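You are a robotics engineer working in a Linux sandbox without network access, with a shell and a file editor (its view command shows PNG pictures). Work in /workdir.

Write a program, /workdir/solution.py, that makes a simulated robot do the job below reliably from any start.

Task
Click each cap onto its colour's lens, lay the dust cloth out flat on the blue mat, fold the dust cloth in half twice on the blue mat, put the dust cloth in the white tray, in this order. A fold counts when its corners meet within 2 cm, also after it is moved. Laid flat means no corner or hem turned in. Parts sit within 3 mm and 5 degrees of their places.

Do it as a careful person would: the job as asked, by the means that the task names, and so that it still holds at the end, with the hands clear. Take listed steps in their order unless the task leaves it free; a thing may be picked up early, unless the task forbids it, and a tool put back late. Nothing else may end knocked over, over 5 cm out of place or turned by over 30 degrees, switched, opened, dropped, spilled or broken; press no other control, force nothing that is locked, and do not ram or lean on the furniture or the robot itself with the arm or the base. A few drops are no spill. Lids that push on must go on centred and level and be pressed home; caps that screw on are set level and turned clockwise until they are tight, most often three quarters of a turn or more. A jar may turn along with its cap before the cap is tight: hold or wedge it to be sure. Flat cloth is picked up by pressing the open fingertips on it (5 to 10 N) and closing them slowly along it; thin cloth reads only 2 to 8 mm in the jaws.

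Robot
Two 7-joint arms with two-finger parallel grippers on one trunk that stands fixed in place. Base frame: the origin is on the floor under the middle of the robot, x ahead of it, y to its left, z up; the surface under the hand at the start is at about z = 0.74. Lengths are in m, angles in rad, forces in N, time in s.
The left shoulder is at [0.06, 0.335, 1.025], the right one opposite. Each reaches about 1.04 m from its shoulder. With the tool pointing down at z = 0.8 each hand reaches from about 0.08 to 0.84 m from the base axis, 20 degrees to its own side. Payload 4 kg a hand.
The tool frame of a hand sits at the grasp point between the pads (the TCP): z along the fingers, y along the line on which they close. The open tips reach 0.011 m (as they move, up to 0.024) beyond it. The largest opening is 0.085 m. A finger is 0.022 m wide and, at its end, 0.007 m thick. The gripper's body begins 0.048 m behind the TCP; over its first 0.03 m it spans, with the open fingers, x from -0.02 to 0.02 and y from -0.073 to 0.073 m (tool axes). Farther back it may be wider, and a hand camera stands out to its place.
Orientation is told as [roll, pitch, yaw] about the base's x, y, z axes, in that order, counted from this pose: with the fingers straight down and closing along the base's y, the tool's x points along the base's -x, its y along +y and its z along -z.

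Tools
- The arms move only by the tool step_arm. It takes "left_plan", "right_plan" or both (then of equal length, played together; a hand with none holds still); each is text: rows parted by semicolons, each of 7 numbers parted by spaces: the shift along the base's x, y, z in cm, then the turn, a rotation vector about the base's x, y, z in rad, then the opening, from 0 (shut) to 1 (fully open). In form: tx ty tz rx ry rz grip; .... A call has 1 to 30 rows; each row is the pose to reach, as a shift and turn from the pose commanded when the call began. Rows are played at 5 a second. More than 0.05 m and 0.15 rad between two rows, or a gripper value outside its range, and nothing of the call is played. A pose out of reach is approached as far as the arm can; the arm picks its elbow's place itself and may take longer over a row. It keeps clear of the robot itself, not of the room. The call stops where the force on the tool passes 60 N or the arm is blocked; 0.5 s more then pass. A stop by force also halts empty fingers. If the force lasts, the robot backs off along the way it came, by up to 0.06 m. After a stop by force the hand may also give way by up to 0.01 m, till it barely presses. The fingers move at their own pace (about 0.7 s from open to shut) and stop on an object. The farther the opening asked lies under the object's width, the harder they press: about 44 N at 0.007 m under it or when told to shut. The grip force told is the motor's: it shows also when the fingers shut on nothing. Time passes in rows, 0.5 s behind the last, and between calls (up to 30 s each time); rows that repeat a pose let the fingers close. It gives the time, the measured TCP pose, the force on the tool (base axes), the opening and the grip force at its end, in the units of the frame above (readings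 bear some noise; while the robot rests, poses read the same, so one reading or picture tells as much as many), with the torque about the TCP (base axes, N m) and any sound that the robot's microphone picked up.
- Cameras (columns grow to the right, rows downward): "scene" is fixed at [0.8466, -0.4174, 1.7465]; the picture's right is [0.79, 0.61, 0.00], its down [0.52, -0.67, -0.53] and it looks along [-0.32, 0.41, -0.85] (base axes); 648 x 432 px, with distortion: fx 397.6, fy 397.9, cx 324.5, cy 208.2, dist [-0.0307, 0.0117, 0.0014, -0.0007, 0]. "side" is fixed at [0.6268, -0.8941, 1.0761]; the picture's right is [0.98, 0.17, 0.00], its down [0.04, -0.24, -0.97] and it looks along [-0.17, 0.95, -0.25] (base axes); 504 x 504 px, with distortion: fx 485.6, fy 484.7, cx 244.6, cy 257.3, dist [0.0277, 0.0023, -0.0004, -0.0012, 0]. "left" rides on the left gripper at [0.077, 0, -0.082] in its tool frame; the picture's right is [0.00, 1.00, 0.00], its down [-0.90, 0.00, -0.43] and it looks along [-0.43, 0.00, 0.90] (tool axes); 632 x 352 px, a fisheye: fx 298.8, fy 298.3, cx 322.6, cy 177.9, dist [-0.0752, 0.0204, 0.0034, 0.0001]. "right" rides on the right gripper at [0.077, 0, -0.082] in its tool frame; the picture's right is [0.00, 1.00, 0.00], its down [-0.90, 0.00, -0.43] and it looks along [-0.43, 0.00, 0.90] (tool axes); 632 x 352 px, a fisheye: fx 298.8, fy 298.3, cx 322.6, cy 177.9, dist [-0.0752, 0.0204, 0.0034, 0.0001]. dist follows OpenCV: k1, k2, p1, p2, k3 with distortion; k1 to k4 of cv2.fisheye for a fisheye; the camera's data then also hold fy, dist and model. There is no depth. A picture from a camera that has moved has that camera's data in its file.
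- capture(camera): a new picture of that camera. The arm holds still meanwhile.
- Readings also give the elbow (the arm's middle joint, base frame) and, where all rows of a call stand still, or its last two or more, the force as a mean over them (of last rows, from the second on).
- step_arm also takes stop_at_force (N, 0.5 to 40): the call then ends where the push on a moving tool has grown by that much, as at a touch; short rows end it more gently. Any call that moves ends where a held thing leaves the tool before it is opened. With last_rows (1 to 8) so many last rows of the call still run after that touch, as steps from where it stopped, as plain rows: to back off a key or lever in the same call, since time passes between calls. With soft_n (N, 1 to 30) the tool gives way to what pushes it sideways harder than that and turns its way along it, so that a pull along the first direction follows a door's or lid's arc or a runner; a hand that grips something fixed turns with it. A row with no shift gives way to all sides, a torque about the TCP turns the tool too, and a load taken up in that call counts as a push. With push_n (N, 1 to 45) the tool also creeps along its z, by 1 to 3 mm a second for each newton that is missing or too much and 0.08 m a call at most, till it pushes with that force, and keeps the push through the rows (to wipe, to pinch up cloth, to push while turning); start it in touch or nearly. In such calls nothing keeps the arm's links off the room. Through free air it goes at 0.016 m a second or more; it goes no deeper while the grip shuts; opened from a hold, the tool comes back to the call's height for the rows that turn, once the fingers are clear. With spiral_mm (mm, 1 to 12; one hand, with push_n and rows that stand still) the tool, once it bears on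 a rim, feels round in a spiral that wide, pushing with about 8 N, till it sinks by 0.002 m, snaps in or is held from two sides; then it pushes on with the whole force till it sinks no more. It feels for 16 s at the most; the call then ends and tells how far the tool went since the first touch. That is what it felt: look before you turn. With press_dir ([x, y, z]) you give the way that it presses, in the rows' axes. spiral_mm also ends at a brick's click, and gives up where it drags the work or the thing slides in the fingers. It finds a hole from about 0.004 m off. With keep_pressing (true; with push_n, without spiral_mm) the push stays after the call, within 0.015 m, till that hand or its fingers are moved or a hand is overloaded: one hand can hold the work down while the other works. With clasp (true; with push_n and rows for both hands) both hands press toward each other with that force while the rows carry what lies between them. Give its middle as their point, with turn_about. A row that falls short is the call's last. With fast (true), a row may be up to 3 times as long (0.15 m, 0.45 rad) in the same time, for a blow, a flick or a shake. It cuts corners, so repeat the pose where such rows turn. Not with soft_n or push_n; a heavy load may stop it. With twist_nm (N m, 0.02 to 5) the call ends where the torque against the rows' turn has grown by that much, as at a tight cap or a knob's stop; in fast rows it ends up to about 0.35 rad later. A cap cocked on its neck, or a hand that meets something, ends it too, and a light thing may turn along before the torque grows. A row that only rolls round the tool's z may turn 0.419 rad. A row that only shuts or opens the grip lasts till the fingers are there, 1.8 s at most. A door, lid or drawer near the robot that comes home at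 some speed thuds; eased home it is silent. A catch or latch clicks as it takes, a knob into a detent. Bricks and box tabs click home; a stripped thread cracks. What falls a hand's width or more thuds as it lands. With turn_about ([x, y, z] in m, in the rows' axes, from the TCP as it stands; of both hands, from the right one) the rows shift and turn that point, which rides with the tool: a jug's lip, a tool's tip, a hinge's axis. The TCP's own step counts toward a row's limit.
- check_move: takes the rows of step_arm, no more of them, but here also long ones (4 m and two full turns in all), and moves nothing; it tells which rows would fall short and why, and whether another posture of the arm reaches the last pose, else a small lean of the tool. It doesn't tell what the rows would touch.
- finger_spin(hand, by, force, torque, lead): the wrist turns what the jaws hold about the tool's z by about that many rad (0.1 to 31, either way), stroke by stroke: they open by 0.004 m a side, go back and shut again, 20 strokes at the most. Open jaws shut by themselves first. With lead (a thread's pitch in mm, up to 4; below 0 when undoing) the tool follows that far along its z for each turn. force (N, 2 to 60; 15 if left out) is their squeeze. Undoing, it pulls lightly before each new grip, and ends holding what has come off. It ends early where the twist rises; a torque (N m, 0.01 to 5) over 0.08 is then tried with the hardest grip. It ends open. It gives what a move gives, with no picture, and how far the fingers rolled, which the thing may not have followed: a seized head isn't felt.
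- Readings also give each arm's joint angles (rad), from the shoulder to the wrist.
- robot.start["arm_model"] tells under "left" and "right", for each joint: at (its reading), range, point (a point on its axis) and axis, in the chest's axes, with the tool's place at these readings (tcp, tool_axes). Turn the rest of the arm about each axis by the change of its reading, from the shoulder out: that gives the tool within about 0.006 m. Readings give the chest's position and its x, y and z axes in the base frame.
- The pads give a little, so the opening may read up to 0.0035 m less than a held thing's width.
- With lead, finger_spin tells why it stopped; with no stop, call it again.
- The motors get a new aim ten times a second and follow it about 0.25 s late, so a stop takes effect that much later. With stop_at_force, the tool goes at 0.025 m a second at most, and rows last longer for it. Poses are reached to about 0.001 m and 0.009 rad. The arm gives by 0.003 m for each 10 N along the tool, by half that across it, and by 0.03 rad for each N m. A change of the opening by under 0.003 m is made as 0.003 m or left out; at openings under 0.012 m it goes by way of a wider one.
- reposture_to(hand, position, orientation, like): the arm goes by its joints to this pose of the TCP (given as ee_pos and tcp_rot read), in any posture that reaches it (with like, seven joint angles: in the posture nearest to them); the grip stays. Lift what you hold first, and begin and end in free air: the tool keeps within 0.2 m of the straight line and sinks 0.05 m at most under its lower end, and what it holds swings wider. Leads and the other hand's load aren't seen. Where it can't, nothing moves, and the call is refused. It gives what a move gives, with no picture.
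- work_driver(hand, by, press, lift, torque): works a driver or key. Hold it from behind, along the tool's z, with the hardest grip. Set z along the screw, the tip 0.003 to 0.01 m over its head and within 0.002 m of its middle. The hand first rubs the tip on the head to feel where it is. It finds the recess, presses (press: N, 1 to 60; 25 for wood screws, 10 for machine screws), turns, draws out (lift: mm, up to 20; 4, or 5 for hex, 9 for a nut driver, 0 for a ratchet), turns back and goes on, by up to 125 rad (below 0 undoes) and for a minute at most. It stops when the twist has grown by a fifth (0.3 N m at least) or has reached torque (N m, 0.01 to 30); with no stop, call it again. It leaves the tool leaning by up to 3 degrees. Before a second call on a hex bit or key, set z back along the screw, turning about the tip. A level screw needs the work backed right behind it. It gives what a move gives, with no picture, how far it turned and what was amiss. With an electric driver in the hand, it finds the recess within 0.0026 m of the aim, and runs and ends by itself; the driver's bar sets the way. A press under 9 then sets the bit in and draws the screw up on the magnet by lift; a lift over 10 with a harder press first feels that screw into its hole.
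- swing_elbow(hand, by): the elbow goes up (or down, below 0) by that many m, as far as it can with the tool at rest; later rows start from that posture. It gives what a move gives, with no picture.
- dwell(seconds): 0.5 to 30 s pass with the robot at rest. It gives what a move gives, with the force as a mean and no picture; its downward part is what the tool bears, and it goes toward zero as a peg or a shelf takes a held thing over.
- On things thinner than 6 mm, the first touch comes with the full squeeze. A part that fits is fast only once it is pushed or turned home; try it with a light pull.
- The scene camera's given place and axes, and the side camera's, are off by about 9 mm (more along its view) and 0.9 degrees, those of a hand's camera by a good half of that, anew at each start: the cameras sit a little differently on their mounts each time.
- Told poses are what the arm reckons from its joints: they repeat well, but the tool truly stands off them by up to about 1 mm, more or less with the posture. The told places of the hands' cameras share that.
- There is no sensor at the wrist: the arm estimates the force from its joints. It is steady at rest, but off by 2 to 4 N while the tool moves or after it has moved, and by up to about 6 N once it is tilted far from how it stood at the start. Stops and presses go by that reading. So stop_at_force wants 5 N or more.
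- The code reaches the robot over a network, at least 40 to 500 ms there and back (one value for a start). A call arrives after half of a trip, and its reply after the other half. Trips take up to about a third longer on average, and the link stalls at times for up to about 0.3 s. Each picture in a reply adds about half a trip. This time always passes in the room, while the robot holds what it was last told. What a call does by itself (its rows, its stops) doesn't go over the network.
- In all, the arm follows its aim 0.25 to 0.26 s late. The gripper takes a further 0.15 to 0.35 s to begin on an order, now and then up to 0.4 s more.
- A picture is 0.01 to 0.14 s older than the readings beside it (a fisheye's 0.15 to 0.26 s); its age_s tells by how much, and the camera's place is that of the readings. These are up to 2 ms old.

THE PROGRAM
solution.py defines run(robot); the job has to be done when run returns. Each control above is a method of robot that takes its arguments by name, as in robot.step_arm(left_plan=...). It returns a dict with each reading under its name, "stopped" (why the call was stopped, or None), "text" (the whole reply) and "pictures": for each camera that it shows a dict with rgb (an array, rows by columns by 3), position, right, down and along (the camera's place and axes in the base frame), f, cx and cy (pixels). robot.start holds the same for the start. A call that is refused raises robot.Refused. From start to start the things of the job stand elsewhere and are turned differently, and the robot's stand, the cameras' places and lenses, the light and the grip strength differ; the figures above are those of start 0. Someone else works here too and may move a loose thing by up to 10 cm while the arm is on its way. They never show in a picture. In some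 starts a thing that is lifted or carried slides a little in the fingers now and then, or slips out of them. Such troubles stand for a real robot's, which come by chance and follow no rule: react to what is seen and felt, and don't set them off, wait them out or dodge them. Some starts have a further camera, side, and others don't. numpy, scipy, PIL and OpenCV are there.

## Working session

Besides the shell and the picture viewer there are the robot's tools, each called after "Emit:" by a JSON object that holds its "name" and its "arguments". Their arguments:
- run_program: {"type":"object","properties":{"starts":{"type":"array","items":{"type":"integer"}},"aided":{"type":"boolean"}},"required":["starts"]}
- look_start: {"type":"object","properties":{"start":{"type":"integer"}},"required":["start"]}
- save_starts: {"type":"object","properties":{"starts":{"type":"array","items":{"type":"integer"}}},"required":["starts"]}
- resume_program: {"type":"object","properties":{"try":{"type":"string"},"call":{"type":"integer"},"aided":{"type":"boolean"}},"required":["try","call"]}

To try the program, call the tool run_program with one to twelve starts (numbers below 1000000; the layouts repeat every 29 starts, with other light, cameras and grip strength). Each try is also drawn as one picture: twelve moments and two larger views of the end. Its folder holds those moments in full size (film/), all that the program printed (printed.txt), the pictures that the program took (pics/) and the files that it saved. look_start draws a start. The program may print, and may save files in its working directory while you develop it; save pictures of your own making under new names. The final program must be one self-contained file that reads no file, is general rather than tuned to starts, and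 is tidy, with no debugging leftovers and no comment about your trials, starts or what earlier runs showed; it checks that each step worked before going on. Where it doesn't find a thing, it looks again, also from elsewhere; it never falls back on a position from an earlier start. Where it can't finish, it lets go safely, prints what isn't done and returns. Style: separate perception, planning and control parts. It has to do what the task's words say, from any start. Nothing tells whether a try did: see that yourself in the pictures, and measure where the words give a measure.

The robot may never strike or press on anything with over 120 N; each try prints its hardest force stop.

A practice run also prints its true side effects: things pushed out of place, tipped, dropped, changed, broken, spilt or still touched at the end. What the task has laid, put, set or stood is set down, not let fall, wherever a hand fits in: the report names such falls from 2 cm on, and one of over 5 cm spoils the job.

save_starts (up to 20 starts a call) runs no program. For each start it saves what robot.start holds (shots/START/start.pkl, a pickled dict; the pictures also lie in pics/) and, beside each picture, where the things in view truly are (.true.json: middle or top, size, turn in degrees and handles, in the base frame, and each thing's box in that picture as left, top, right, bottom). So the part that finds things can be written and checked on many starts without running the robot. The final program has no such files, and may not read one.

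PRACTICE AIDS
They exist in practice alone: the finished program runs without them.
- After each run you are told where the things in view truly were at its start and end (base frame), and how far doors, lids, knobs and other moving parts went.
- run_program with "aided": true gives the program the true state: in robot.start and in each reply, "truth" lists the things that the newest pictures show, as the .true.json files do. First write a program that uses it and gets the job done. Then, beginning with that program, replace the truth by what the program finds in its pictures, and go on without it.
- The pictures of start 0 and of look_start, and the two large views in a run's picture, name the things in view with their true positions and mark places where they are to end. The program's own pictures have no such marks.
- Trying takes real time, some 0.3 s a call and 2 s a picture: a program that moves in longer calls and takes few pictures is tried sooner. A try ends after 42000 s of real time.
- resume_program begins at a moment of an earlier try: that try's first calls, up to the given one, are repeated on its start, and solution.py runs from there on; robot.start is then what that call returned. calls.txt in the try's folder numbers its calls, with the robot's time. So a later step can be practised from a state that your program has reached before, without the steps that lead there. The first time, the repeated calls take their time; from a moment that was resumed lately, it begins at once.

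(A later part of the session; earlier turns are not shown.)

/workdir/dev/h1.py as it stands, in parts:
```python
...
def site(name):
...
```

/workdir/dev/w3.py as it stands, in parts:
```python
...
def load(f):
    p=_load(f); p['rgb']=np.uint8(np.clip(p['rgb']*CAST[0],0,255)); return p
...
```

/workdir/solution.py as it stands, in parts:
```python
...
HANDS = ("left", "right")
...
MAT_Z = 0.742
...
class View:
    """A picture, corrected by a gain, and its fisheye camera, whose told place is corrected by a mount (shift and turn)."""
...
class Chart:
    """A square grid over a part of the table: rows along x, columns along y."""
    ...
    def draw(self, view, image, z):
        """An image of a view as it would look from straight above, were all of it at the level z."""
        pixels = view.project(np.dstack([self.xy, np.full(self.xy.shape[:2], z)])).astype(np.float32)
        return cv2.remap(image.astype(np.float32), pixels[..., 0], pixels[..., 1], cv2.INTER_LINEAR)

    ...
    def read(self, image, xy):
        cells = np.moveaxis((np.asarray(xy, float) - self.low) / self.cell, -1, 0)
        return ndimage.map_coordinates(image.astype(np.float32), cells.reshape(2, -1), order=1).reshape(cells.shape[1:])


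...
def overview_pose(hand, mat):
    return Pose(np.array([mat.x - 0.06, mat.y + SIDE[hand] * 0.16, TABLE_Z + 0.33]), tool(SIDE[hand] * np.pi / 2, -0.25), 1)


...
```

Emit:
{"name": "run_program", "arguments": {"starts": [1098,1099,1100,1101,1102,1103,1104,1105,1106,1107,1108,1109]}}

```text
start 1098: the program ran to its end; ended at 471 s after 286 calls; force stops 0; side effects: none; picture: runs/215_start1098/film.png
truly, at the start (base frame, m): purple lens cap middle [0.623, -0.453, 0.746], turned 176.0 degrees; red lens cap middle [0.569, -0.445, 0.746], turned 24.0 degrees; yellow lens cap middle [0.502, -0.459, 0.746], turned -93.0 degrees; green lens cap middle [0.691, -0.459, 0.746], turned -123.0 degrees; blue lens cap middle [0.493, -0.573, 0.746], turned -101.0 degrees; dust cloth middle [0.714, -0.074, 0.751], its own corners [[0.606, -0.287, 0.743], [0.75, -0.205, 0.743], [0.829, 0.131, 0.761], [0.701, 0.053, 0.743]], 39% lying open; blue mat top [0.675, -0.06, 0.742], turned -90.0 degrees; white tray top [0.684, 0.352, 0.744], turned -89.0 degrees; chamber cover middle [0.58, -0.62, 0.757], turned -90.0 degrees
truly, at the end (base frame, m): purple lens cap middle [0.503, -0.37, 0.776], turned -179.0 degrees; red lens cap middle [0.555, -0.37, 0.782], turned 46.0 degrees; yellow lens cap middle [0.611, -0.37, 0.79], turned -59.0 degrees; green lens cap middle [0.67, -0.37, 0.778], turned -101.0 degrees; blue lens cap middle [0.733, -0.37, 0.786], turned -14.0 degrees; dust cloth middle [0.677, 0.353, 0.75], its own corners [[0.571, 0.41, 0.746], [0.576, 0.415, 0.747], [0.577, 0.41, 0.75], [0.576, 0.409, 0.745]], 27% lying open; blue mat top [0.675, -0.06, 0.742], turned -90.0 degrees; white tray top [0.684, 0.352, 0.744], turned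 -89.0 degrees; white tray middle [0.684, 0.352, 0.755], turned -89.0 degrees; chamber cover middle [0.58, -0.62, 0.757], turned -90.0 degrees; scrap tray middle [0.72, -0.62, 0.751], turned -90.0 degrees
cloth: the fingers missed the middle of an edge
Done: the lenses are capped and the folded cloth is in the tray.

start 1099: the program ran to its end; ended at 484 s after 265 calls; force stops 0; side effects: none; picture: runs/215_start1099/film.png
truly, at the start (base frame, m): purple lens cap middle [0.732, -0.282, 0.746], turned 120.0 degrees; red lens cap middle [0.648, -0.287, 0.746], turned -174.0 degrees; yellow lens cap middle [0.447, -0.266, 0.746], turned -52.0 degrees; green lens cap middle [0.497, -0.421, 0.746], turned 167.0 degrees; blue lens cap middle [0.566, -0.297, 0.746], turned -166.0 degrees; dust cloth middle [0.639, 0.078, 0.751], its own corners [[0.485, -0.102, 0.743], [0.642, -0.056, 0.743], [0.8, 0.25, 0.761], [0.658, 0.205, 0.743]], 39% lying open; blue mat top [0.675, 0.09, 0.742], turned -90.0 degrees; white tray top [0.68, 0.485, 0.744], turned -87.0 degrees; chamber cover middle [0.58, -0.47, 0.757], turned -90.0 degrees; scrap tray middle [0.72, -0.47, 0.751], turned -90.0 degrees
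truly, at the end (base frame, m): purple lens cap middle [0.503, -0.22, 0.776], turned 112.0 degrees; red lens cap middle [0.555, -0.22, 0.782], turned -168.0 degrees; yellow lens cap middle [0.611, -0.22, 0.79], turned -41.0 degrees; green lens cap middle [0.67, -0.22, 0.778], turned 161.0 degrees; blue lens cap middle [0.733, -0.22, 0.786], turned 166.0 degrees; dust cloth middle [0.674, 0.488, 0.748], its own corners [[0.566, 0.54, 0.746], [0.571, 0.545, 0.753], [0.573, 0.538, 0.754], [0.572, 0.542, 0.745]], 26% lying open; blue mat top [0.675, 0.09, 0.742], turned -90.0 degrees; white tray top [0.68, 0.485, 0.744], turned -87.0 degrees; chamber cover middle [0.58, -0.47, 0.757], turned -90.0 degrees; white tray middle [0.68, 0.485, 0.755], turned -87.0 degrees; scrap tray middle [0.72, -0.47, 0.751], turned -90.0 degrees
Done: the lenses are capped and the folded cloth is in the tray.

start 1100: the program ran to its end; ended at 509 s after 268 calls; force stops 0; side effects: none; picture: runs/215_start1100/film.png
truly, at the start (base frame, m): purple lens cap middle [0.71, -0.295, 0.746], turned 78.0 degrees; red lens cap middle [0.644, -0.343, 0.746], turned -46.0 degrees; yellow lens cap middle [0.477, -0.295, 0.746], turned 17.0 degrees; green lens cap middle [0.766, -0.296, 0.746], turned -117.0 degrees; blue lens cap middle [0.505, -0.397, 0.746], turned -24.0 degrees; dust cloth middle [0.619, 0.116, 0.751], its own corners [[0.493, -0.085, 0.743], [0.639, -0.018, 0.743], [0.752, 0.31, 0.761], [0.619, 0.244, 0.743]], 39% lying open; blue mat top [0.675, 0.09, 0.742], turned -90.0 degrees; white tray top [0.662, 0.487, 0.744], turned -97.0 degrees; chamber cover middle [0.58, -0.47, 0.757], turned -90.0 degrees
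truly, at the end (base frame, m): purple lens cap middle [0.503, -0.22, 0.776], turned 73.0 degrees; red lens cap middle [0.555, -0.22, 0.782], turned -75.0 degrees; yellow lens cap middle [0.611, -0.22, 0.79], turned 0.0 degrees; green lens cap middle [0.67, -0.22, 0.778], turned -110.0 degrees; blue lens cap middle [0.733, -0.22, 0.786], turned 72.0 degrees; dust cloth middle [0.654, 0.488, 0.748], its own corners [[0.565, 0.567, 0.746], [0.562, 0.567, 0.751], [0.564, 0.561, 0.752], [0.569, 0.565, 0.745]], 27% lying open; blue mat top [0.675, 0.09, 0.742], turned -90.0 degrees; white tray top [0.662, 0.487, 0.744], turned -97.0 degrees; chamber cover middle [0.58, -0.47, 0.757], turned -90.0 degrees; white tray middle [0.662, 0.487, 0.755], turned -97.0 degrees; scrap tray middle [0.72, -0.47, 0.751], turned -90.0 degrees
Done: the lenses are capped and the folded cloth is in the tray.

start 1101: the program ran to its end; ended at 490 s after 254 calls; force stops 0; side effects: none; picture: runs/215_start1101/film.png
truly, at the start (base frame, m): purple lens cap middle [0.635, -0.489, 0.746], turned -63.0 degrees; red lens cap middle [0.568, -0.475, 0.746], turned -62.0 degrees; yellow lens cap middle [0.488, -0.599, 0.746], turned -70.0 degrees; green lens cap middle [0.743, -0.475, 0.746], turned -71.0 degrees; blue lens cap middle [0.467, -0.454, 0.746], turned -40.0 degrees; dust cloth middle [0.683, -0.044, 0.751], its own corners [[0.55, -0.241, 0.743], [0.7, -0.178, 0.743], [0.824, 0.144, 0.762], [0.687, 0.083, 0.743]], 38% lying open; blue mat top [0.675, -0.06, 0.742], turned -90.0 degrees; white tray top [0.69, 0.333, 0.744], turned -93.0 degrees; chamber cover middle [0.58, -0.62, 0.757], turned -90.0 degrees
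truly, at the end (base frame, m): purple lens cap middle [0.503, -0.37, 0.776], turned -40.0 degrees; red lens cap middle [0.555, -0.37, 0.782], turned -21.0 degrees; yellow lens cap middle [0.611, -0.37, 0.79], turned -1.0 degrees; green lens cap middle [0.67, -0.37, 0.778], turned -49.0 degrees; blue lens cap middle [0.733, -0.37, 0.786], turned -6.0 degrees; dust cloth middle [0.683, 0.333, 0.748], its own corners [[0.587, 0.403, 0.746], [0.588, 0.406, 0.751], [0.589, 0.397, 0.752], [0.591, 0.402, 0.745]], 26% lying open; blue mat top [0.675, -0.06, 0.742], turned -90.0 degrees; white tray top [0.69, 0.333, 0.744], turned -93.0 degrees; white tray middle [0.69, 0.333, 0.755], turned -93.0 degrees; chamber cover middle [0.58, -0.62, 0.757], turned -90.0 degrees; scrap tray middle [0.72, -0.62, 0.751], turned -90.0 degrees
Done: the lenses are capped and the folded cloth is in the tray.

start 1102: the program ran to its end; ended at 517 s after 257 calls; force stops 0; side effects: none; picture: runs/215_start1102/film.png
truly, at the start (base frame, m): purple lens cap middle [0.678, -0.304, 0.746], turned -99.0 degrees; red lens cap middle [0.549, -0.31, 0.746], turned -93.0 degrees; yellow lens cap middle [0.474, -0.306, 0.746], turned -72.0 degrees; green lens cap middle [0.754, -0.298, 0.746], turned -80.0 degrees; blue lens cap middle [0.472, -0.378, 0.746], turned 99.0 degrees; dust cloth middle [0.632, 0.123, 0.751], its own corners [[0.472, -0.053, 0.743], [0.631, -0.012, 0.743], [0.796, 0.29, 0.761], [0.654, 0.249, 0.743]], 39% lying open; blue mat top [0.675, 0.09, 0.742], turned -90.0 degrees; white tray top [0.618, 0.49, 0.744], turned -83.0 degrees; chamber cover middle [0.58, -0.47, 0.757], turned -90.0 degrees; scrap tray middle [0.72, -0.47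, 0.751], turned -90.0 degrees; microscope leaflet middle [0.901, -0.39, 0.873], turned 90.0 degrees
truly, at the end (base frame, m): purple lens cap middle [0.503, -0.22, 0.776], turned -99.0 degrees; red lens cap middle [0.555, -0.22, 0.782], turned -82.0 degrees; yellow lens cap middle [0.611, -0.22, 0.79], turned -90.0 degrees; green lens cap middle [0.67, -0.22, 0.778], turned -80.0 degrees; blue lens cap middle [0.733, -0.22, 0.786], turned -174.0 degrees; dust cloth middle [0.611, 0.489, 0.748], its own corners [[0.503, 0.539, 0.746], [0.504, 0.541, 0.75], [0.506, 0.534, 0.752], [0.507, 0.54, 0.745]], 27% lying open; blue mat top [0.675, 0.09, 0.742], turned -90.0 degrees; white tray top [0.618, 0.49, 0.744], turned -83.0 degrees; chamber cover middle [0.58, -0.47, 0.757], turned -90.0 degrees; white tray middle [0.618, 0.49, 0.755], turned -83.0 degrees; scrap tray middle [0.72, -0.47, 0.751], turned -90.0 degrees
Done: the lenses are capped and the folded cloth is in the tray.

start 1103: the program ran to its end; ended at 508 s after 278 calls; force stops 0; side effects: none; picture: runs/215_start1103/film.png
truly, at the start (base frame, m): purple lens cap middle [0.628, -0.434, 0.746], turned 169.0 degrees; red lens cap middle [0.605, -0.488, 0.746], turned 172.0 degrees; yellow lens cap middle [0.453, -0.407, 0.746], turned 108.0 degrees; green lens cap middle [0.717, -0.48, 0.746], turned 87.0 degrees; blue lens cap middle [0.522, -0.451, 0.746], turned 7.0 degrees; dust cloth middle [0.711, -0.026, 0.751], its own corners [[0.548, -0.199, 0.743], [0.708, -0.161, 0.743], [0.881, 0.137, 0.761], [0.736, 0.1, 0.743]], 39% lying open; blue mat top [0.675, -0.06, 0.742], turned -90.0 degrees; white tray top [0.643, 0.329, 0.744], turned -85.0 degrees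; chamber cover middle [0.58, -0.62, 0.757], turned -90.0 degrees; white tray middle [0.643, 0.329, 0.755], turned -85.0 degrees; scrap tray middle [0.72, -0.62, 0.751], turned -90.0 degrees
truly, at the end (base frame, m): purple lens cap middle [0.503, -0.37, 0.776], turned 173.0 degrees; red lens cap middle [0.555, -0.37, 0.782], turned 161.0 degrees; yellow lens cap middle [0.611, -0.37, 0.79], turned 84.0 degrees; green lens cap middle [0.67, -0.37, 0.778], turned 114.0 degrees; blue lens cap middle [0.733, -0.37, 0.786], turned 82.0 degrees; dust cloth middle [0.638, 0.327, 0.748], its own corners [[0.53, 0.383, 0.746], [0.529, 0.379, 0.751], [0.534, 0.371, 0.753], [0.539, 0.383, 0.745]], 27% lying open; blue mat top [0.675, -0.06, 0.742], turned -90.0 degrees; white tray top [0.643, 0.329, 0.744], turned -85.0 degrees; white tray middle [0.643, 0.329, 0.755], turned -85.0 degrees; chamber cover middle [0.58, -0.62, 0.757], turned -90.0 degrees; scrap tray middle [0.72, -0.62, 0.751], turned -90.0 degrees
Done: the lenses are capped and the folded cloth is in the tray.

start 1104: the program ran to its end; ended at 491 s after 259 calls; force stops 0; side effects: none; picture: runs/215_start1104/film.png
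truly, at the start (base frame, m): purple lens cap middle [0.605, -0.489, 0.746], turned 126.0 degrees; red lens cap middle [0.674, -0.447, 0.746], turned -110.0 degrees; yellow lens cap middle [0.461, -0.474, 0.746], turned 21.0 degrees; green lens cap middle [0.743, -0.454, 0.746], turned -83.0 degrees; blue lens cap middle [0.536, -0.446, 0.746], turned -97.0 degrees; dust cloth middle [0.643, -0.078, 0.751], its own corners [[0.497, -0.265, 0.743], [0.652, -0.212, 0.743], [0.798, 0.099, 0.763], [0.656, 0.049, 0.743]], 39% lying open; blue mat top [0.675, -0.06, 0.742], turned -90.0 degrees; white tray top [0.658, 0.339, 0.744], turned -93.0 degrees
truly, at the end (base frame, m): purple lens cap middle [0.503, -0.37, 0.776], turned 114.0 degrees; red lens cap middle [0.555, -0.37, 0.782], turned -115.0 degrees; yellow lens cap middle [0.611, -0.37, 0.79], turned 38.0 degrees; green lens cap middle [0.67, -0.37, 0.778], turned -83.0 degrees; blue lens cap middle [0.733, -0.37, 0.786], turned -97.0 degrees; dust cloth middle [0.654, 0.338, 0.748], its own corners [[0.557, 0.405, 0.746], [0.556, 0.407, 0.748], [0.557, 0.399, 0.752], [0.56, 0.403, 0.745]], 26% lying open; blue mat top [0.675, -0.06, 0.742], turned -90.0 degrees; white tray top [0.658, 0.339, 0.744], turned -93.0 degrees; white tray middle [0.658, 0.339, 0.755], turned -93.0 degrees; chamber cover middle [0.58, -0.62, 0.757], turned -90.0 degrees; scrap tray middle [0.72, -0.62, 0.751], turned -90.0 degrees
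Done: the lenses are capped and the folded cloth is in the tray.

start 1105: the program ran to its end; ended at 471 s after 257 calls; force stops 0; side effects: none; picture: runs/215_start1105/film.png
truly, at the start (base frame, m): purple lens cap middle [0.68, -0.404, 0.746], turned -147.0 degrees; red lens cap middle [0.59, -0.352, 0.746], turned 109.0 degrees; yellow lens cap middle [0.658, -0.336, 0.746], turned -20.0 degrees; green lens cap middle [0.749, -0.363, 0.746], turned -108.0 degrees; blue lens cap middle [0.487, -0.395, 0.746], turned -19.0 degrees; dust cloth middle [0.631, 0.083, 0.751], its own corners [[0.51, -0.122, 0.743], [0.657, -0.049, 0.743], [0.758, 0.28, 0.761], [0.627, 0.211, 0.743]], 38% lying open; blue mat top [0.675, 0.04, 0.742], turned -90.0 degrees; white tray top [0.673, 0.436, 0.744], turned -91.0 degrees; chamber cover middle [0.58, -0.52, 0.757], turned -90.0 degrees; white tray middle [0.673, 0.436, 0.755], turned -91.0 degrees
truly, at the end (base frame, m): purple lens cap middle [0.503, -0.27, 0.776], turned -176.0 degrees; red lens cap middle [0.555, -0.27, 0.782], turned 110.0 degrees; yellow lens cap middle [0.611, -0.27, 0.79], turned -19.0 degrees; green lens cap middle [0.67, -0.27, 0.778], turned -114.0 degrees; blue lens cap middle [0.733, -0.27, 0.786], turned -144.0 degrees; dust cloth middle [0.666, 0.432, 0.75], its own corners [[0.566, 0.495, 0.746], [0.568, 0.494, 0.748], [0.565, 0.493, 0.749], [0.566, 0.488, 0.745]], 26% lying open; blue mat top [0.675, 0.04, 0.742], turned -90.0 degrees; white tray top [0.673, 0.436, 0.744], turned -91.0 degrees; chamber cover middle [0.58, -0.52, 0.757], turned -90.0 degrees; white tray middle [0.673, 0.436, 0.755], turned -91.0 degrees; scrap tray middle [0.72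, -0.52, 0.751], turned -90.0 degrees
Done: the lenses are capped and the folded cloth is in the tray.

start 1106: the program ran to its end; ended at 471 s after 257 calls; force stops 0; side effects: none; picture: runs/215_start1106/film.png
truly, at the start (base frame, m): purple lens cap middle [0.671, -0.426, 0.746], turned -11.0 degrees; red lens cap middle [0.643, -0.478, 0.746], turned -110.0 degrees; yellow lens cap middle [0.497, -0.482, 0.746], turned 124.0 degrees; green lens cap middle [0.738, -0.486, 0.746], turned -13.0 degrees; blue lens cap middle [0.562, -0.482, 0.746], turned -177.0 degrees; dust cloth middle [0.682, -0.032, 0.751], its own corners [[0.506, -0.194, 0.743], [0.668, -0.167, 0.743], [0.862, 0.118, 0.761], [0.715, 0.091, 0.743]], 39% lying open; blue mat top [0.675, -0.06, 0.742], turned -90.0 degrees; white tray top [0.59, 0.328, 0.744], turned -94.0 degrees; chamber cover middle [0.58, -0.62, 0.757], turned -90.0 degrees; white tray middle [0.59, 0.328, 0.755], turned -94.0 degrees; scrap tray middle [0.72, -0.62, 0.751], turned -90.0 degrees
truly, at the end (base frame, m): purple lens cap middle [0.503, -0.37, 0.776], turned 1.0 degrees; red lens cap middle [0.555, -0.37, 0.782], turned -127.0 degrees; yellow lens cap middle [0.611, -0.37, 0.79], turned 129.0 degrees; green lens cap middle [0.67, -0.37, 0.778], turned 27.0 degrees; blue lens cap middle [0.733, -0.37, 0.786], turned -149.0 degrees; dust cloth middle [0.586, 0.323, 0.748], its own corners [[0.487, 0.388, 0.746], [0.488, 0.394, 0.751], [0.492, 0.387, 0.753], [0.492, 0.39, 0.745]], 27% lying open; blue mat top [0.675, -0.06, 0.742], turned -90.0 degrees; white tray top [0.59, 0.328, 0.744], turned -94.0 degrees; white tray middle [0.59, 0.328, 0.755], turned -94.0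 degrees; chamber cover middle [0.58, -0.62, 0.757], turned -90.0 degrees; scrap tray middle [0.72, -0.62, 0.751], turned -90.0 degrees
Done: the lenses are capped and the folded cloth is in the tray.

start 1107: the program ran to its end; ended at 388 s after 256 calls; force stops 0; side effects: none; picture: runs/215_start1107/film.png
truly, at the start (base frame, m): purple lens cap middle [0.689, -0.5, 0.746], turned -97.0 degrees; red lens cap middle [0.638, -0.474, 0.746], turned -36.0 degrees; yellow lens cap middle [0.476, -0.456, 0.746], turned 136.0 degrees; green lens cap middle [0.747, -0.465, 0.746], turned 13.0 degrees; blue lens cap middle [0.55, -0.464, 0.746], turned -94.0 degrees; dust cloth middle [0.68, -0.08, 0.751], its own corners [[0.527, -0.262, 0.743], [0.684, -0.214, 0.743], [0.839, 0.092, 0.763], [0.696, 0.047, 0.743]], 39% lying open; blue mat top [0.675, -0.06, 0.742], turned -90.0 degrees; white tray top [0.597, 0.33, 0.744], turned -93.0 degrees; chamber cover middle [0.58, -0.62, 0.757], turned -90.0 degrees; white tray middle [0.597, 0.33, 0.755], turned -93.0 degrees
truly, at the end (base frame, m): purple lens cap middle [0.503, -0.37, 0.776], turned -73.0 degrees; red lens cap middle [0.555, -0.37, 0.782], turned -19.0 degrees; yellow lens cap middle [0.611, -0.37, 0.79], turned 96.0 degrees; green lens cap middle [0.67, -0.37, 0.778], turned 38.0 degrees; blue lens cap middle [0.733, -0.37, 0.786], turned -53.0 degrees; dust cloth middle [0.592, 0.336, 0.75], its own corners [[0.492, 0.397, 0.746], [0.491, 0.401, 0.747], [0.494, 0.394, 0.751], [0.496, 0.399, 0.745]], 26% lying open; blue mat top [0.675, -0.06, 0.742], turned -90.0 degrees; white tray top [0.597, 0.33, 0.744], turned -93.0 degrees; white tray middle [0.597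, 0.33, 0.755], turned -93.0 degrees; chamber cover middle [0.58, -0.62, 0.757], turned -90.0 degrees; scrap tray middle [0.72, -0.62, 0.751], turned -90.0 degrees
Done: the lenses are capped and the folded cloth is in the tray.

start 1108: the program ran to its end; ended at 445 s after 279 calls; force stops 0; side effects: none; picture: runs/215_start1108/film.png
truly, at the start (base frame, m): purple lens cap middle [0.639, -0.476, 0.746], turned -38.0 degrees; red lens cap middle [0.642, -0.535, 0.746], turned 106.0 degrees; yellow lens cap middle [0.476, -0.527, 0.746], turned -172.0 degrees; green lens cap middle [0.753, -0.498, 0.746], turned -91.0 degrees; blue lens cap middle [0.537, -0.498, 0.746], turned -89.0 degrees; dust cloth middle [0.678, -0.07, 0.751], its own corners [[0.54, -0.264, 0.743], [0.694, -0.205, 0.743], [0.821, 0.115, 0.762], [0.683, 0.057, 0.743]], 39% lying open; blue mat top [0.675, -0.11, 0.742], turned -90.0 degrees; white tray top [0.72, 0.288, 0.744], turned -89.0 degrees; chamber cover middle [0.58, -0.67, 0.757], turned -90.0 degrees; scrap tray middle [0.72, -0.67, 0.751], turned -90.0 degrees
truly, at the end (base frame, m): purple lens cap middle [0.503, -0.42, 0.776], turned -31.0 degrees; red lens cap middle [0.555, -0.42, 0.782], turned 82.0 degrees; yellow lens cap middle [0.611, -0.42, 0.79], turned -167.0 degrees; green lens cap middle [0.67, -0.42, 0.778], turned -74.0 degrees; blue lens cap middle [0.733, -0.42, 0.786], turned -10.0 degrees; dust cloth middle [0.717, 0.288, 0.749], its own corners [[0.61, 0.342, 0.745], [0.614, 0.349, 0.753], [0.618, 0.341, 0.754], [0.619, 0.346, 0.745]], 27% lying open; blue mat top [0.675, -0.11, 0.742], turned -90.0 degrees; white tray top [0.72, 0.288, 0.744], turned -89.0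 degrees; white tray middle [0.72, 0.288, 0.755], turned -89.0 degrees; chamber cover middle [0.58, -0.67, 0.757], turned -90.0 degrees; scrap tray middle [0.72, -0.67, 0.751], turned -90.0 degrees
Done: the lenses are capped and the folded cloth is in the tray.

start 1109: the program ran to its end; ended at 474 s after 275 calls; force stops 0; side effects: none; picture: runs/215_start1109/film.png
truly, at the start (base frame, m): purple lens cap middle [0.68, -0.535, 0.746], turned -69.0 degrees; red lens cap middle [0.608, -0.531, 0.746], turned 180.0 degrees; yellow lens cap middle [0.454, -0.494, 0.746], turned 151.0 degrees; green lens cap middle [0.766, -0.503, 0.746], turned -88.0 degrees; blue lens cap middle [0.524, -0.535, 0.746], turned -81.0 degrees; dust cloth middle [0.64, -0.094, 0.751], its own corners [[0.561, -0.318, 0.743], [0.692, -0.219, 0.743], [0.725, 0.125, 0.762], [0.61, 0.031, 0.743]], 39% lying open; blue mat top [0.675, -0.11, 0.742], turned -90.0 degrees; white tray top [0.675, 0.291, 0.744], turned -87.0 degrees; chamber cover middle [0.58, -0.67, 0.757], turned -90.0 degrees; white tray middle [0.675, 0.291, 0.755], turned -87.0 degrees
truly, at the end (base frame, m): purple lens cap middle [0.503, -0.42, 0.776], turned -51.0 degrees; red lens cap middle [0.555, -0.42, 0.782], turned -147.0 degrees; yellow lens cap middle [0.611, -0.42, 0.79], turned 174.0 degrees; green lens cap middle [0.67, -0.42, 0.778], turned -89.0 degrees; blue lens cap middle [0.733, -0.42, 0.786], turned -24.0 degrees; dust cloth middle [0.672, 0.288, 0.748], its own corners [[0.566, 0.345, 0.746], [0.568, 0.347, 0.747], [0.569, 0.34, 0.751], [0.571, 0.344, 0.745]], 27% lying open; blue mat top [0.675, -0.11, 0.742], turned -90.0 degrees; white tray top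 [0.675, 0.291, 0.744], turned -87.0 degrees; white tray middle [0.675, 0.291, 0.755], turned -87.0 degrees; chamber cover middle [0.58, -0.67, 0.757], turned -90.0 degrees; scrap tray middle [0.72, -0.67, 0.751], turned -90.0 degrees
Done: the lenses are capped and the folded cloth is in the tray.
```

```bash
cd /workdir && python3 - <<'Q'
import numpy as np, itertools
C={1098:[[0.571,0.41,0.746],[0.576,0.415,0.747],[0.577,0.41,0.75],[0.576,0.409,0.745]],
1099:[[0.566,0.54,0.746],[0.571,0.545,0.753],[0.573,0.538,0.754],[0.572,0.542,0.745]],
1100:[[0.565,0.567,0.746],[0.562,0.567,0.751],[0.564,0.561,0.752],[0.569,0.565,0.745]],
1101:[[0.587,0.403,0.746],[0.588,0.406,0.751],[0.589,0.397,0.752],[0.591,0.402,0.745]],
1102:[[0.503,0.539,0.746],[0.504,0.541,0.75],[0.506,0.534,0.752],[0.507,0.54,0.745]],
1103:[[0.53,0.383,0.746],[0.529,0.379,0.751],[0.534,0.371,0.753],[0.539,0.383,0.745]],
1104:[[0.557,0.405,0.746],[0.556,0.407,0.748],[0.557,0.399,0.752],[0.56,0.403,0.745]],
1105:[[0.566,0.495,0.746],[0.568,0.494,0.748],[0.565,0.493,0.749],[0.566,0.488,0.745]],
1106:[[0.487,0.388,0.746],[0.488,0.394,0.751],[0.492,0.387,0.753],[0.492,0.39,0.745]],
1107:[[0.492,0.397,0.746],[0.491,0.401,0.747],[0.494,0.394,0.751],[0.496,0.399,0.745]],
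1108:[[0.61,0.342,0.745],[0.614,0.349,0.753],[0.618,0.341,0.754],[0.619,0.346,0.745]],
1109:[[0.566,0.345,0.746],[0.568,0.347,0.747],[0.569,0.34,0.751],[0.571,0.344,0.745]]}
for k,c in C.items():
    c=np.array(c); print(k, round(1000*max(np.linalg.norm(a-b) for a,b in itertools.combinations(c,2)),1))
Q
grep -n "snaps" solution.py; cat dev/h5.py; ls runs/215_start1103/pics | tail -30; cmp solution.py runs/215_start1109/solution.py && echo same
```

```text
1098 7.2
1099 10.8
1100 9.5
1101 9.1
1102 9.3
1103 15.3
1104 9.0
1105 7.1
1106 8.7
1107 8.6
1108 12.1
1109 8.1
1480:        self.snaps = self.pops = 0
1498:        self.snaps += "snap" in heard or "click" in heard
1680:                snaps = self.arms.snaps
1684:                self.make_fast(colour, snaps)
1871:    def make_fast(self, colour, snaps):
1872:        """Checks that a cap sits on its lens, and presses it home unless the count of snaps shows that it is."""
1874:        if seat != "bare" and self.arms.snaps == snaps:
1881:        if seat == "proud" and self.arms.snaps == snaps:
1914:        """Presses on a cap with the shut fingertips, harder each time, till it snaps."""
1915:        lens, snaps = self.lenses[colour], self.arms.snaps
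1922:        if self.arms.snaps == snaps:
exec(open('/workdir/dev/h1.py').read().split("if __name__")[0])
num=lambda f:int(f.split('/')[-1].split('_')[0])
rows=[]
for name,n0 in [(a.split(':')[0],int(a.split(':')[1])) for a in sys.argv[2:]]:
    fs,m,g,mat,edge=site(name); ims=[]
    cam={h:(P:=overview_pose(h,mat)).p+P.R@[0.077,0,-0.082] for h in HANDS}
    for f in fs['left']:
        if num(f)<n0 or len(ims)>=int(sys.argv[1]): continue
        if np.linalg.norm(json.load(open(f[:-4]+'.json'))['position']-cam['left'])<0.012:
            f2=[q for q in fs['right'] if num(q)>num(f)][0]
            V=[View(load(q),m[h],g[h]) for q,h in((f,'left'),(f2,'right'))]
            ch=Chart(mat.middle-[0.27,0.32],mat.middle+[0.25,0.32],0.0024)
            D=[ch.draw(v,v.rgb.astype(np.float32),MAT_Z) for v in V]; k=D[0].shape[1]//2
            im=np.uint8(np.hstack([D[1][:,:k],D[0][:,k:]]))[::-1,::-1,::-1].copy(); cv2.putText(im,'%s %d'%(name[-4:],num(f)),(3,14),0,0.5,(0,255,255),2); ims.append(im)
    ims+=[ims[0]*0]*(-len(ims)%6); rows+=[np.hstack(ims[i:i+6]) for i in range(0,len(ims),6)]
w=min(r.shape[1] for r in rows); cv2.imwrite('/tmp/ov.png',np.vstack([r[:,:w] for r in rows]))
252_left.json
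252_left.png
253_right.json
253_right.png
257_left.json
257_left.png
258_right.json
258_right.png
266_right.json
266_right.png
275_left.json
275_left.png
276_right.json
276_right.png
279_left.json
279_left.png
280_right.json
280_right.png
287_left.json
287_left.png
289_right.json
289_right.png
293_left.json
293_left.png
298_left.json
298_left.png
307_left.json
307_left.png
315_left.json
315_left.png
same
```

```bash
cd /workdir && sed -n 1868,1925p solution.py && cat > dev/h6.py <<'Q'
exec(open('/workdir/dev/h1.py').read().split("if __name__")[0])
num=lambda f:int(f.split('/')[-1].split('_')[0])
out=[]
for name in sys.argv[1:]:
    fs,m,g,mat,edge=site(name); ims=[]
    cam={h:(P:=overview_pose(h,mat)).p+P.R@[0.077,0,-0.082] for h in HANDS}
    for f in fs['left']:
        if num(f)<100: continue
        if np.linalg.norm(json.load(open(f[:-4]+'.json'))['position']-cam['left'])<0.012:
            f2=[q for q in fs['right'] if num(q)>num(f)]
            if not f2: continue
            V=[View(load(q),m[h],g[h]) for q,h in((f,'left'),(f2[0],'right'))]
            ch=Chart(mat.middle-[0.27,0.32],mat.middle+[0.25,0.32],0.0028)
            D=[ch.draw(v,v.rgb.astype(np.float32),MAT_Z) for v in V]; k=D[0].shape[1]//2
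            im=np.uint8(np.hstack([D[1][:,:k],D[0][:,k:]]))[::-1,::-1,::-1].copy()
            a=((im[...,2].astype(int)-im[...,1])>45).sum()
            cv2.putText(im,'%s %d'%(name[-4:],num(f)),(3,14),0,0.5,(0,255,255),2); ims.append((a,im))
    top=max(a for a,_ in ims); out.append([im for a,im in ims if a>0.8*top][-1])
h=min(i.shape[0] for i in out); w=min(i.shape[1] for i in out); out=[i[:h,:w] for i in out]
out+=[out[0]*0]*(-len(out)%6)
cv2.imwrite('/tmp/flat.png',np.vstack([np.hstack(out[i:i+6]) for i in range(0,len(out),6)]))
Q
sed -n 1,25p dev/h1.py; timeout 500 python3 dev/h6.py $(cd runs; ls -d 214_* 215_*)
```

```text
        self.arms.travel({self.hand: above(self.yaw_for(colour, above))})
        return cap_seat(self.look(), lens)

    def make_fast(self, colour, snaps):
        """Checks that a cap sits on its lens, and presses it home unless the count of snaps shows that it is."""
        seat = self.look_at_seat(colour)
        if seat != "bare" and self.arms.snaps == snaps:
            self.press_home(colour)
            seat = self.look_at_seat(colour)
        if seat == "bare":
            self.on_lens.remove(colour)
            self.search(colour)
            raise Trouble("it is not on its lens")
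        if seat == "proud" and self.arms.snaps == snaps:
            self.take_off(colour)
            raise Trouble("it sat askew")
        self.caps.pop(colour, None)

    def put_back(self, colour):
        """Sets the held cap down where it lay, or on a free spot, which levels it again."""
        self.rise()
        cap = self.caps.setdefault(colour, Cap(self.free_spots(colour)[0], self.lenses[colour].band))
        middle, grip = point(cap.xy, TABLE_Z), cap_grip(cap.radius)
        R = tool(self.yaw_for(colour, lambda yaw: cap_pose(middle, yaw, grip)), CAP_TILT)
        self.arms.travel({self.hand: self.held_at(point(middle, self.carry_z), R)})
        self.move(self.held_at(middle + 0.025 * UP, R))
        self.move(self.held_at(middle - 0.004 * UP, R), stop_at_force=8)
        self.set_grip(grip)
        self.search(colour)

    def take_off(self, colour):
        """Lifts a cap that sits askew off its lens, with no more than a light pull, and sets it down."""
        lens = self.lenses[colour]
        middle, grip = point(lens.xy, lens.shoulder + 0.004), cap_grip(lens.band)
        pose = cap_pose(middle, self.yaw_for(colour, lambda yaw: cap_pose(middle + 0.025 * UP, yaw, grip)), grip)
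        self.come_down(pose)
        self.clasp(middle)
        if self.spans(lens.band):
            self.move(self.held_at(middle + 0.015 * UP, pose.R), stop_at_force=12)
        if self.arms.pose(self.hand).p[2] < pose.p[2] + 0.012:
            self.set_grip(grip)
            raise Trouble("it sits askew and does not come off")
        self.on_lens.remove(colour)
        self.put_back(colour)

    def press_home(self, colour):
        """Presses on a cap with the shut fingertips, harder each time, till it snaps."""
        lens, snaps = self.lenses[colour], self.arms.snaps
        top = point(lens.xy, lens.shoulder + CAP_HEIGHT + 0.002)
        yaw = self.yaw_for(colour, lambda yaw: pressing_pose(top + 0.015 * UP, yaw))
        self.set_grip(0)
        self.arms.travel({self.hand: pressing_pose(top + 0.015 * UP, yaw)})
        self.move(pressing_pose(top - 0.01 * UP, yaw), stop_at_force=8)
        self.arms.play({self.hand: [self.arms.pose(self.hand)] * 10}, push_n=45, press_dir=DOWNWARD, keep_pressing=True)
        if self.arms.snaps == snaps:
            now = self.arms.pose(self.hand)
            with suppress(Trouble):
                self.move(now._replace(p=now.p - 0.0035 * UP), step=0.001)
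exec(open('/workdir/dev/lib.py').read())
from multiprocessing import Pool
def site(name):
    r='/workdir/runs/'+name
    fs={h:sorted(glob.glob(r+'/pics/*_%s.png'%h),key=lambda f:int(f.split('/')[-1].split('_')[0])) for h in HANDS}; g={h:gain(name,h) for h in HANDS}; m={h:np.zeros(6) for h in HANDS}
    V={h:[View(load(f),m[h],g[h]) for f in fs[h][:5]] for h in HANDS}
    rough=rough_mat([V[h][0] for h in HANDS])
    mats={h:calibrate(V[h],rough) for h in HANDS}
    mat=Rectangle(*np.mean(list(mats.values()),0))
    edge=float(np.mean([e for h in HANDS if (e:=table_front(V[h],mats[h]))]))
    return fs,m,g,mat,edge
def one(name):
    try:
        fs,m,g,mat,edge=site(name)
    except Exception as e: return name+' '+str(e)
    P=looking_pose(np.zeros(2),FOLD_YAW+np.pi,0.26)
    out=[]
    for f in fs['right'][5:]:
        d=json.load(open(f[:-4]+'.json'))
        if abs(np.dot(d['right'],P.R[:,1])-1)<0.002 and abs(np.dot(d['along'],P.R@[-0.43,0,0.9])-1)<0.006 and abs(d['position'][2]-1.06)<0.05:
            v=View(load(f),m['right'],g['right'])
            over=np.array([edge-OVERHANG,min(0.15,mat.y+0.17)])
            goal=Rectangle(*(over+HALF_SIZE*[0.5,-0.5]@Rectangle(0,0,FOLD_YAW,0,0).axes),FOLD_YAW,*HALF_SIZE)
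            try: o=Outline([v],mat)
            except Trouble: continue
```

View /tmp/flat.png

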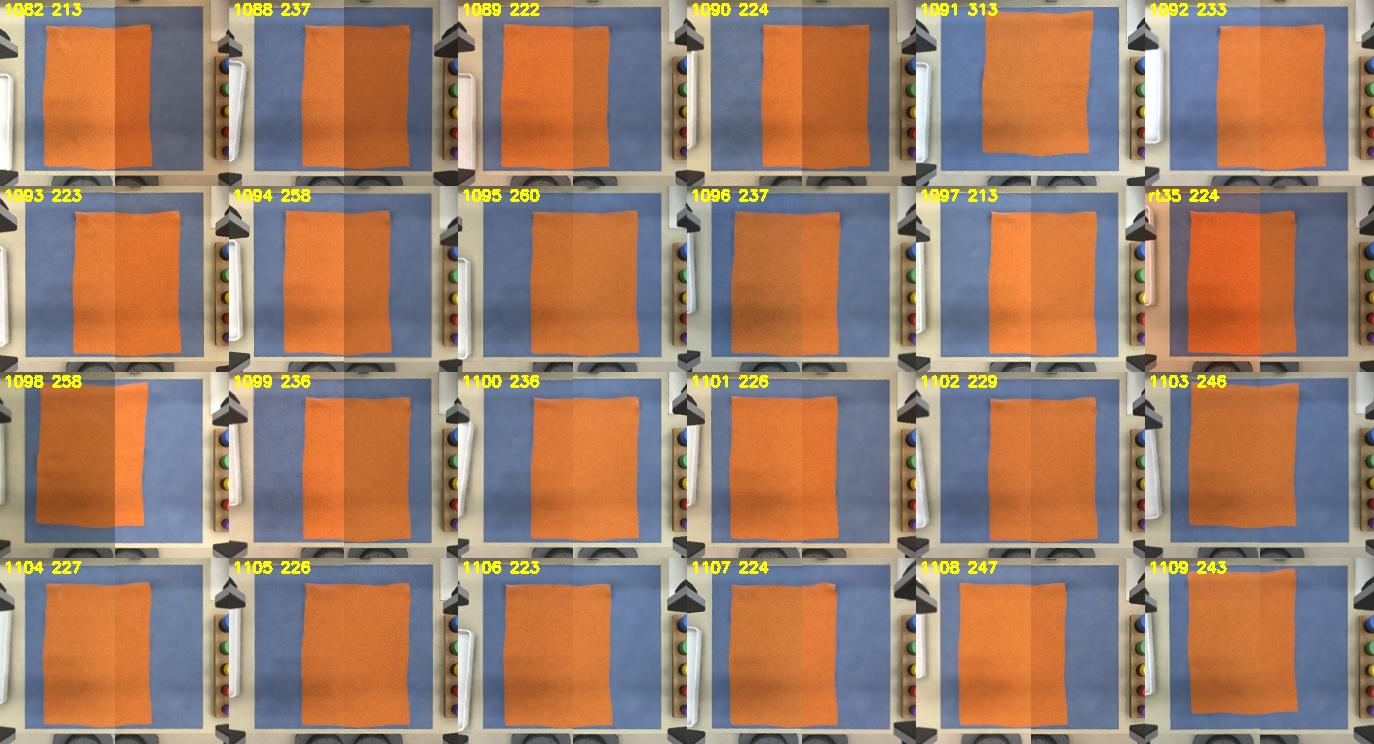

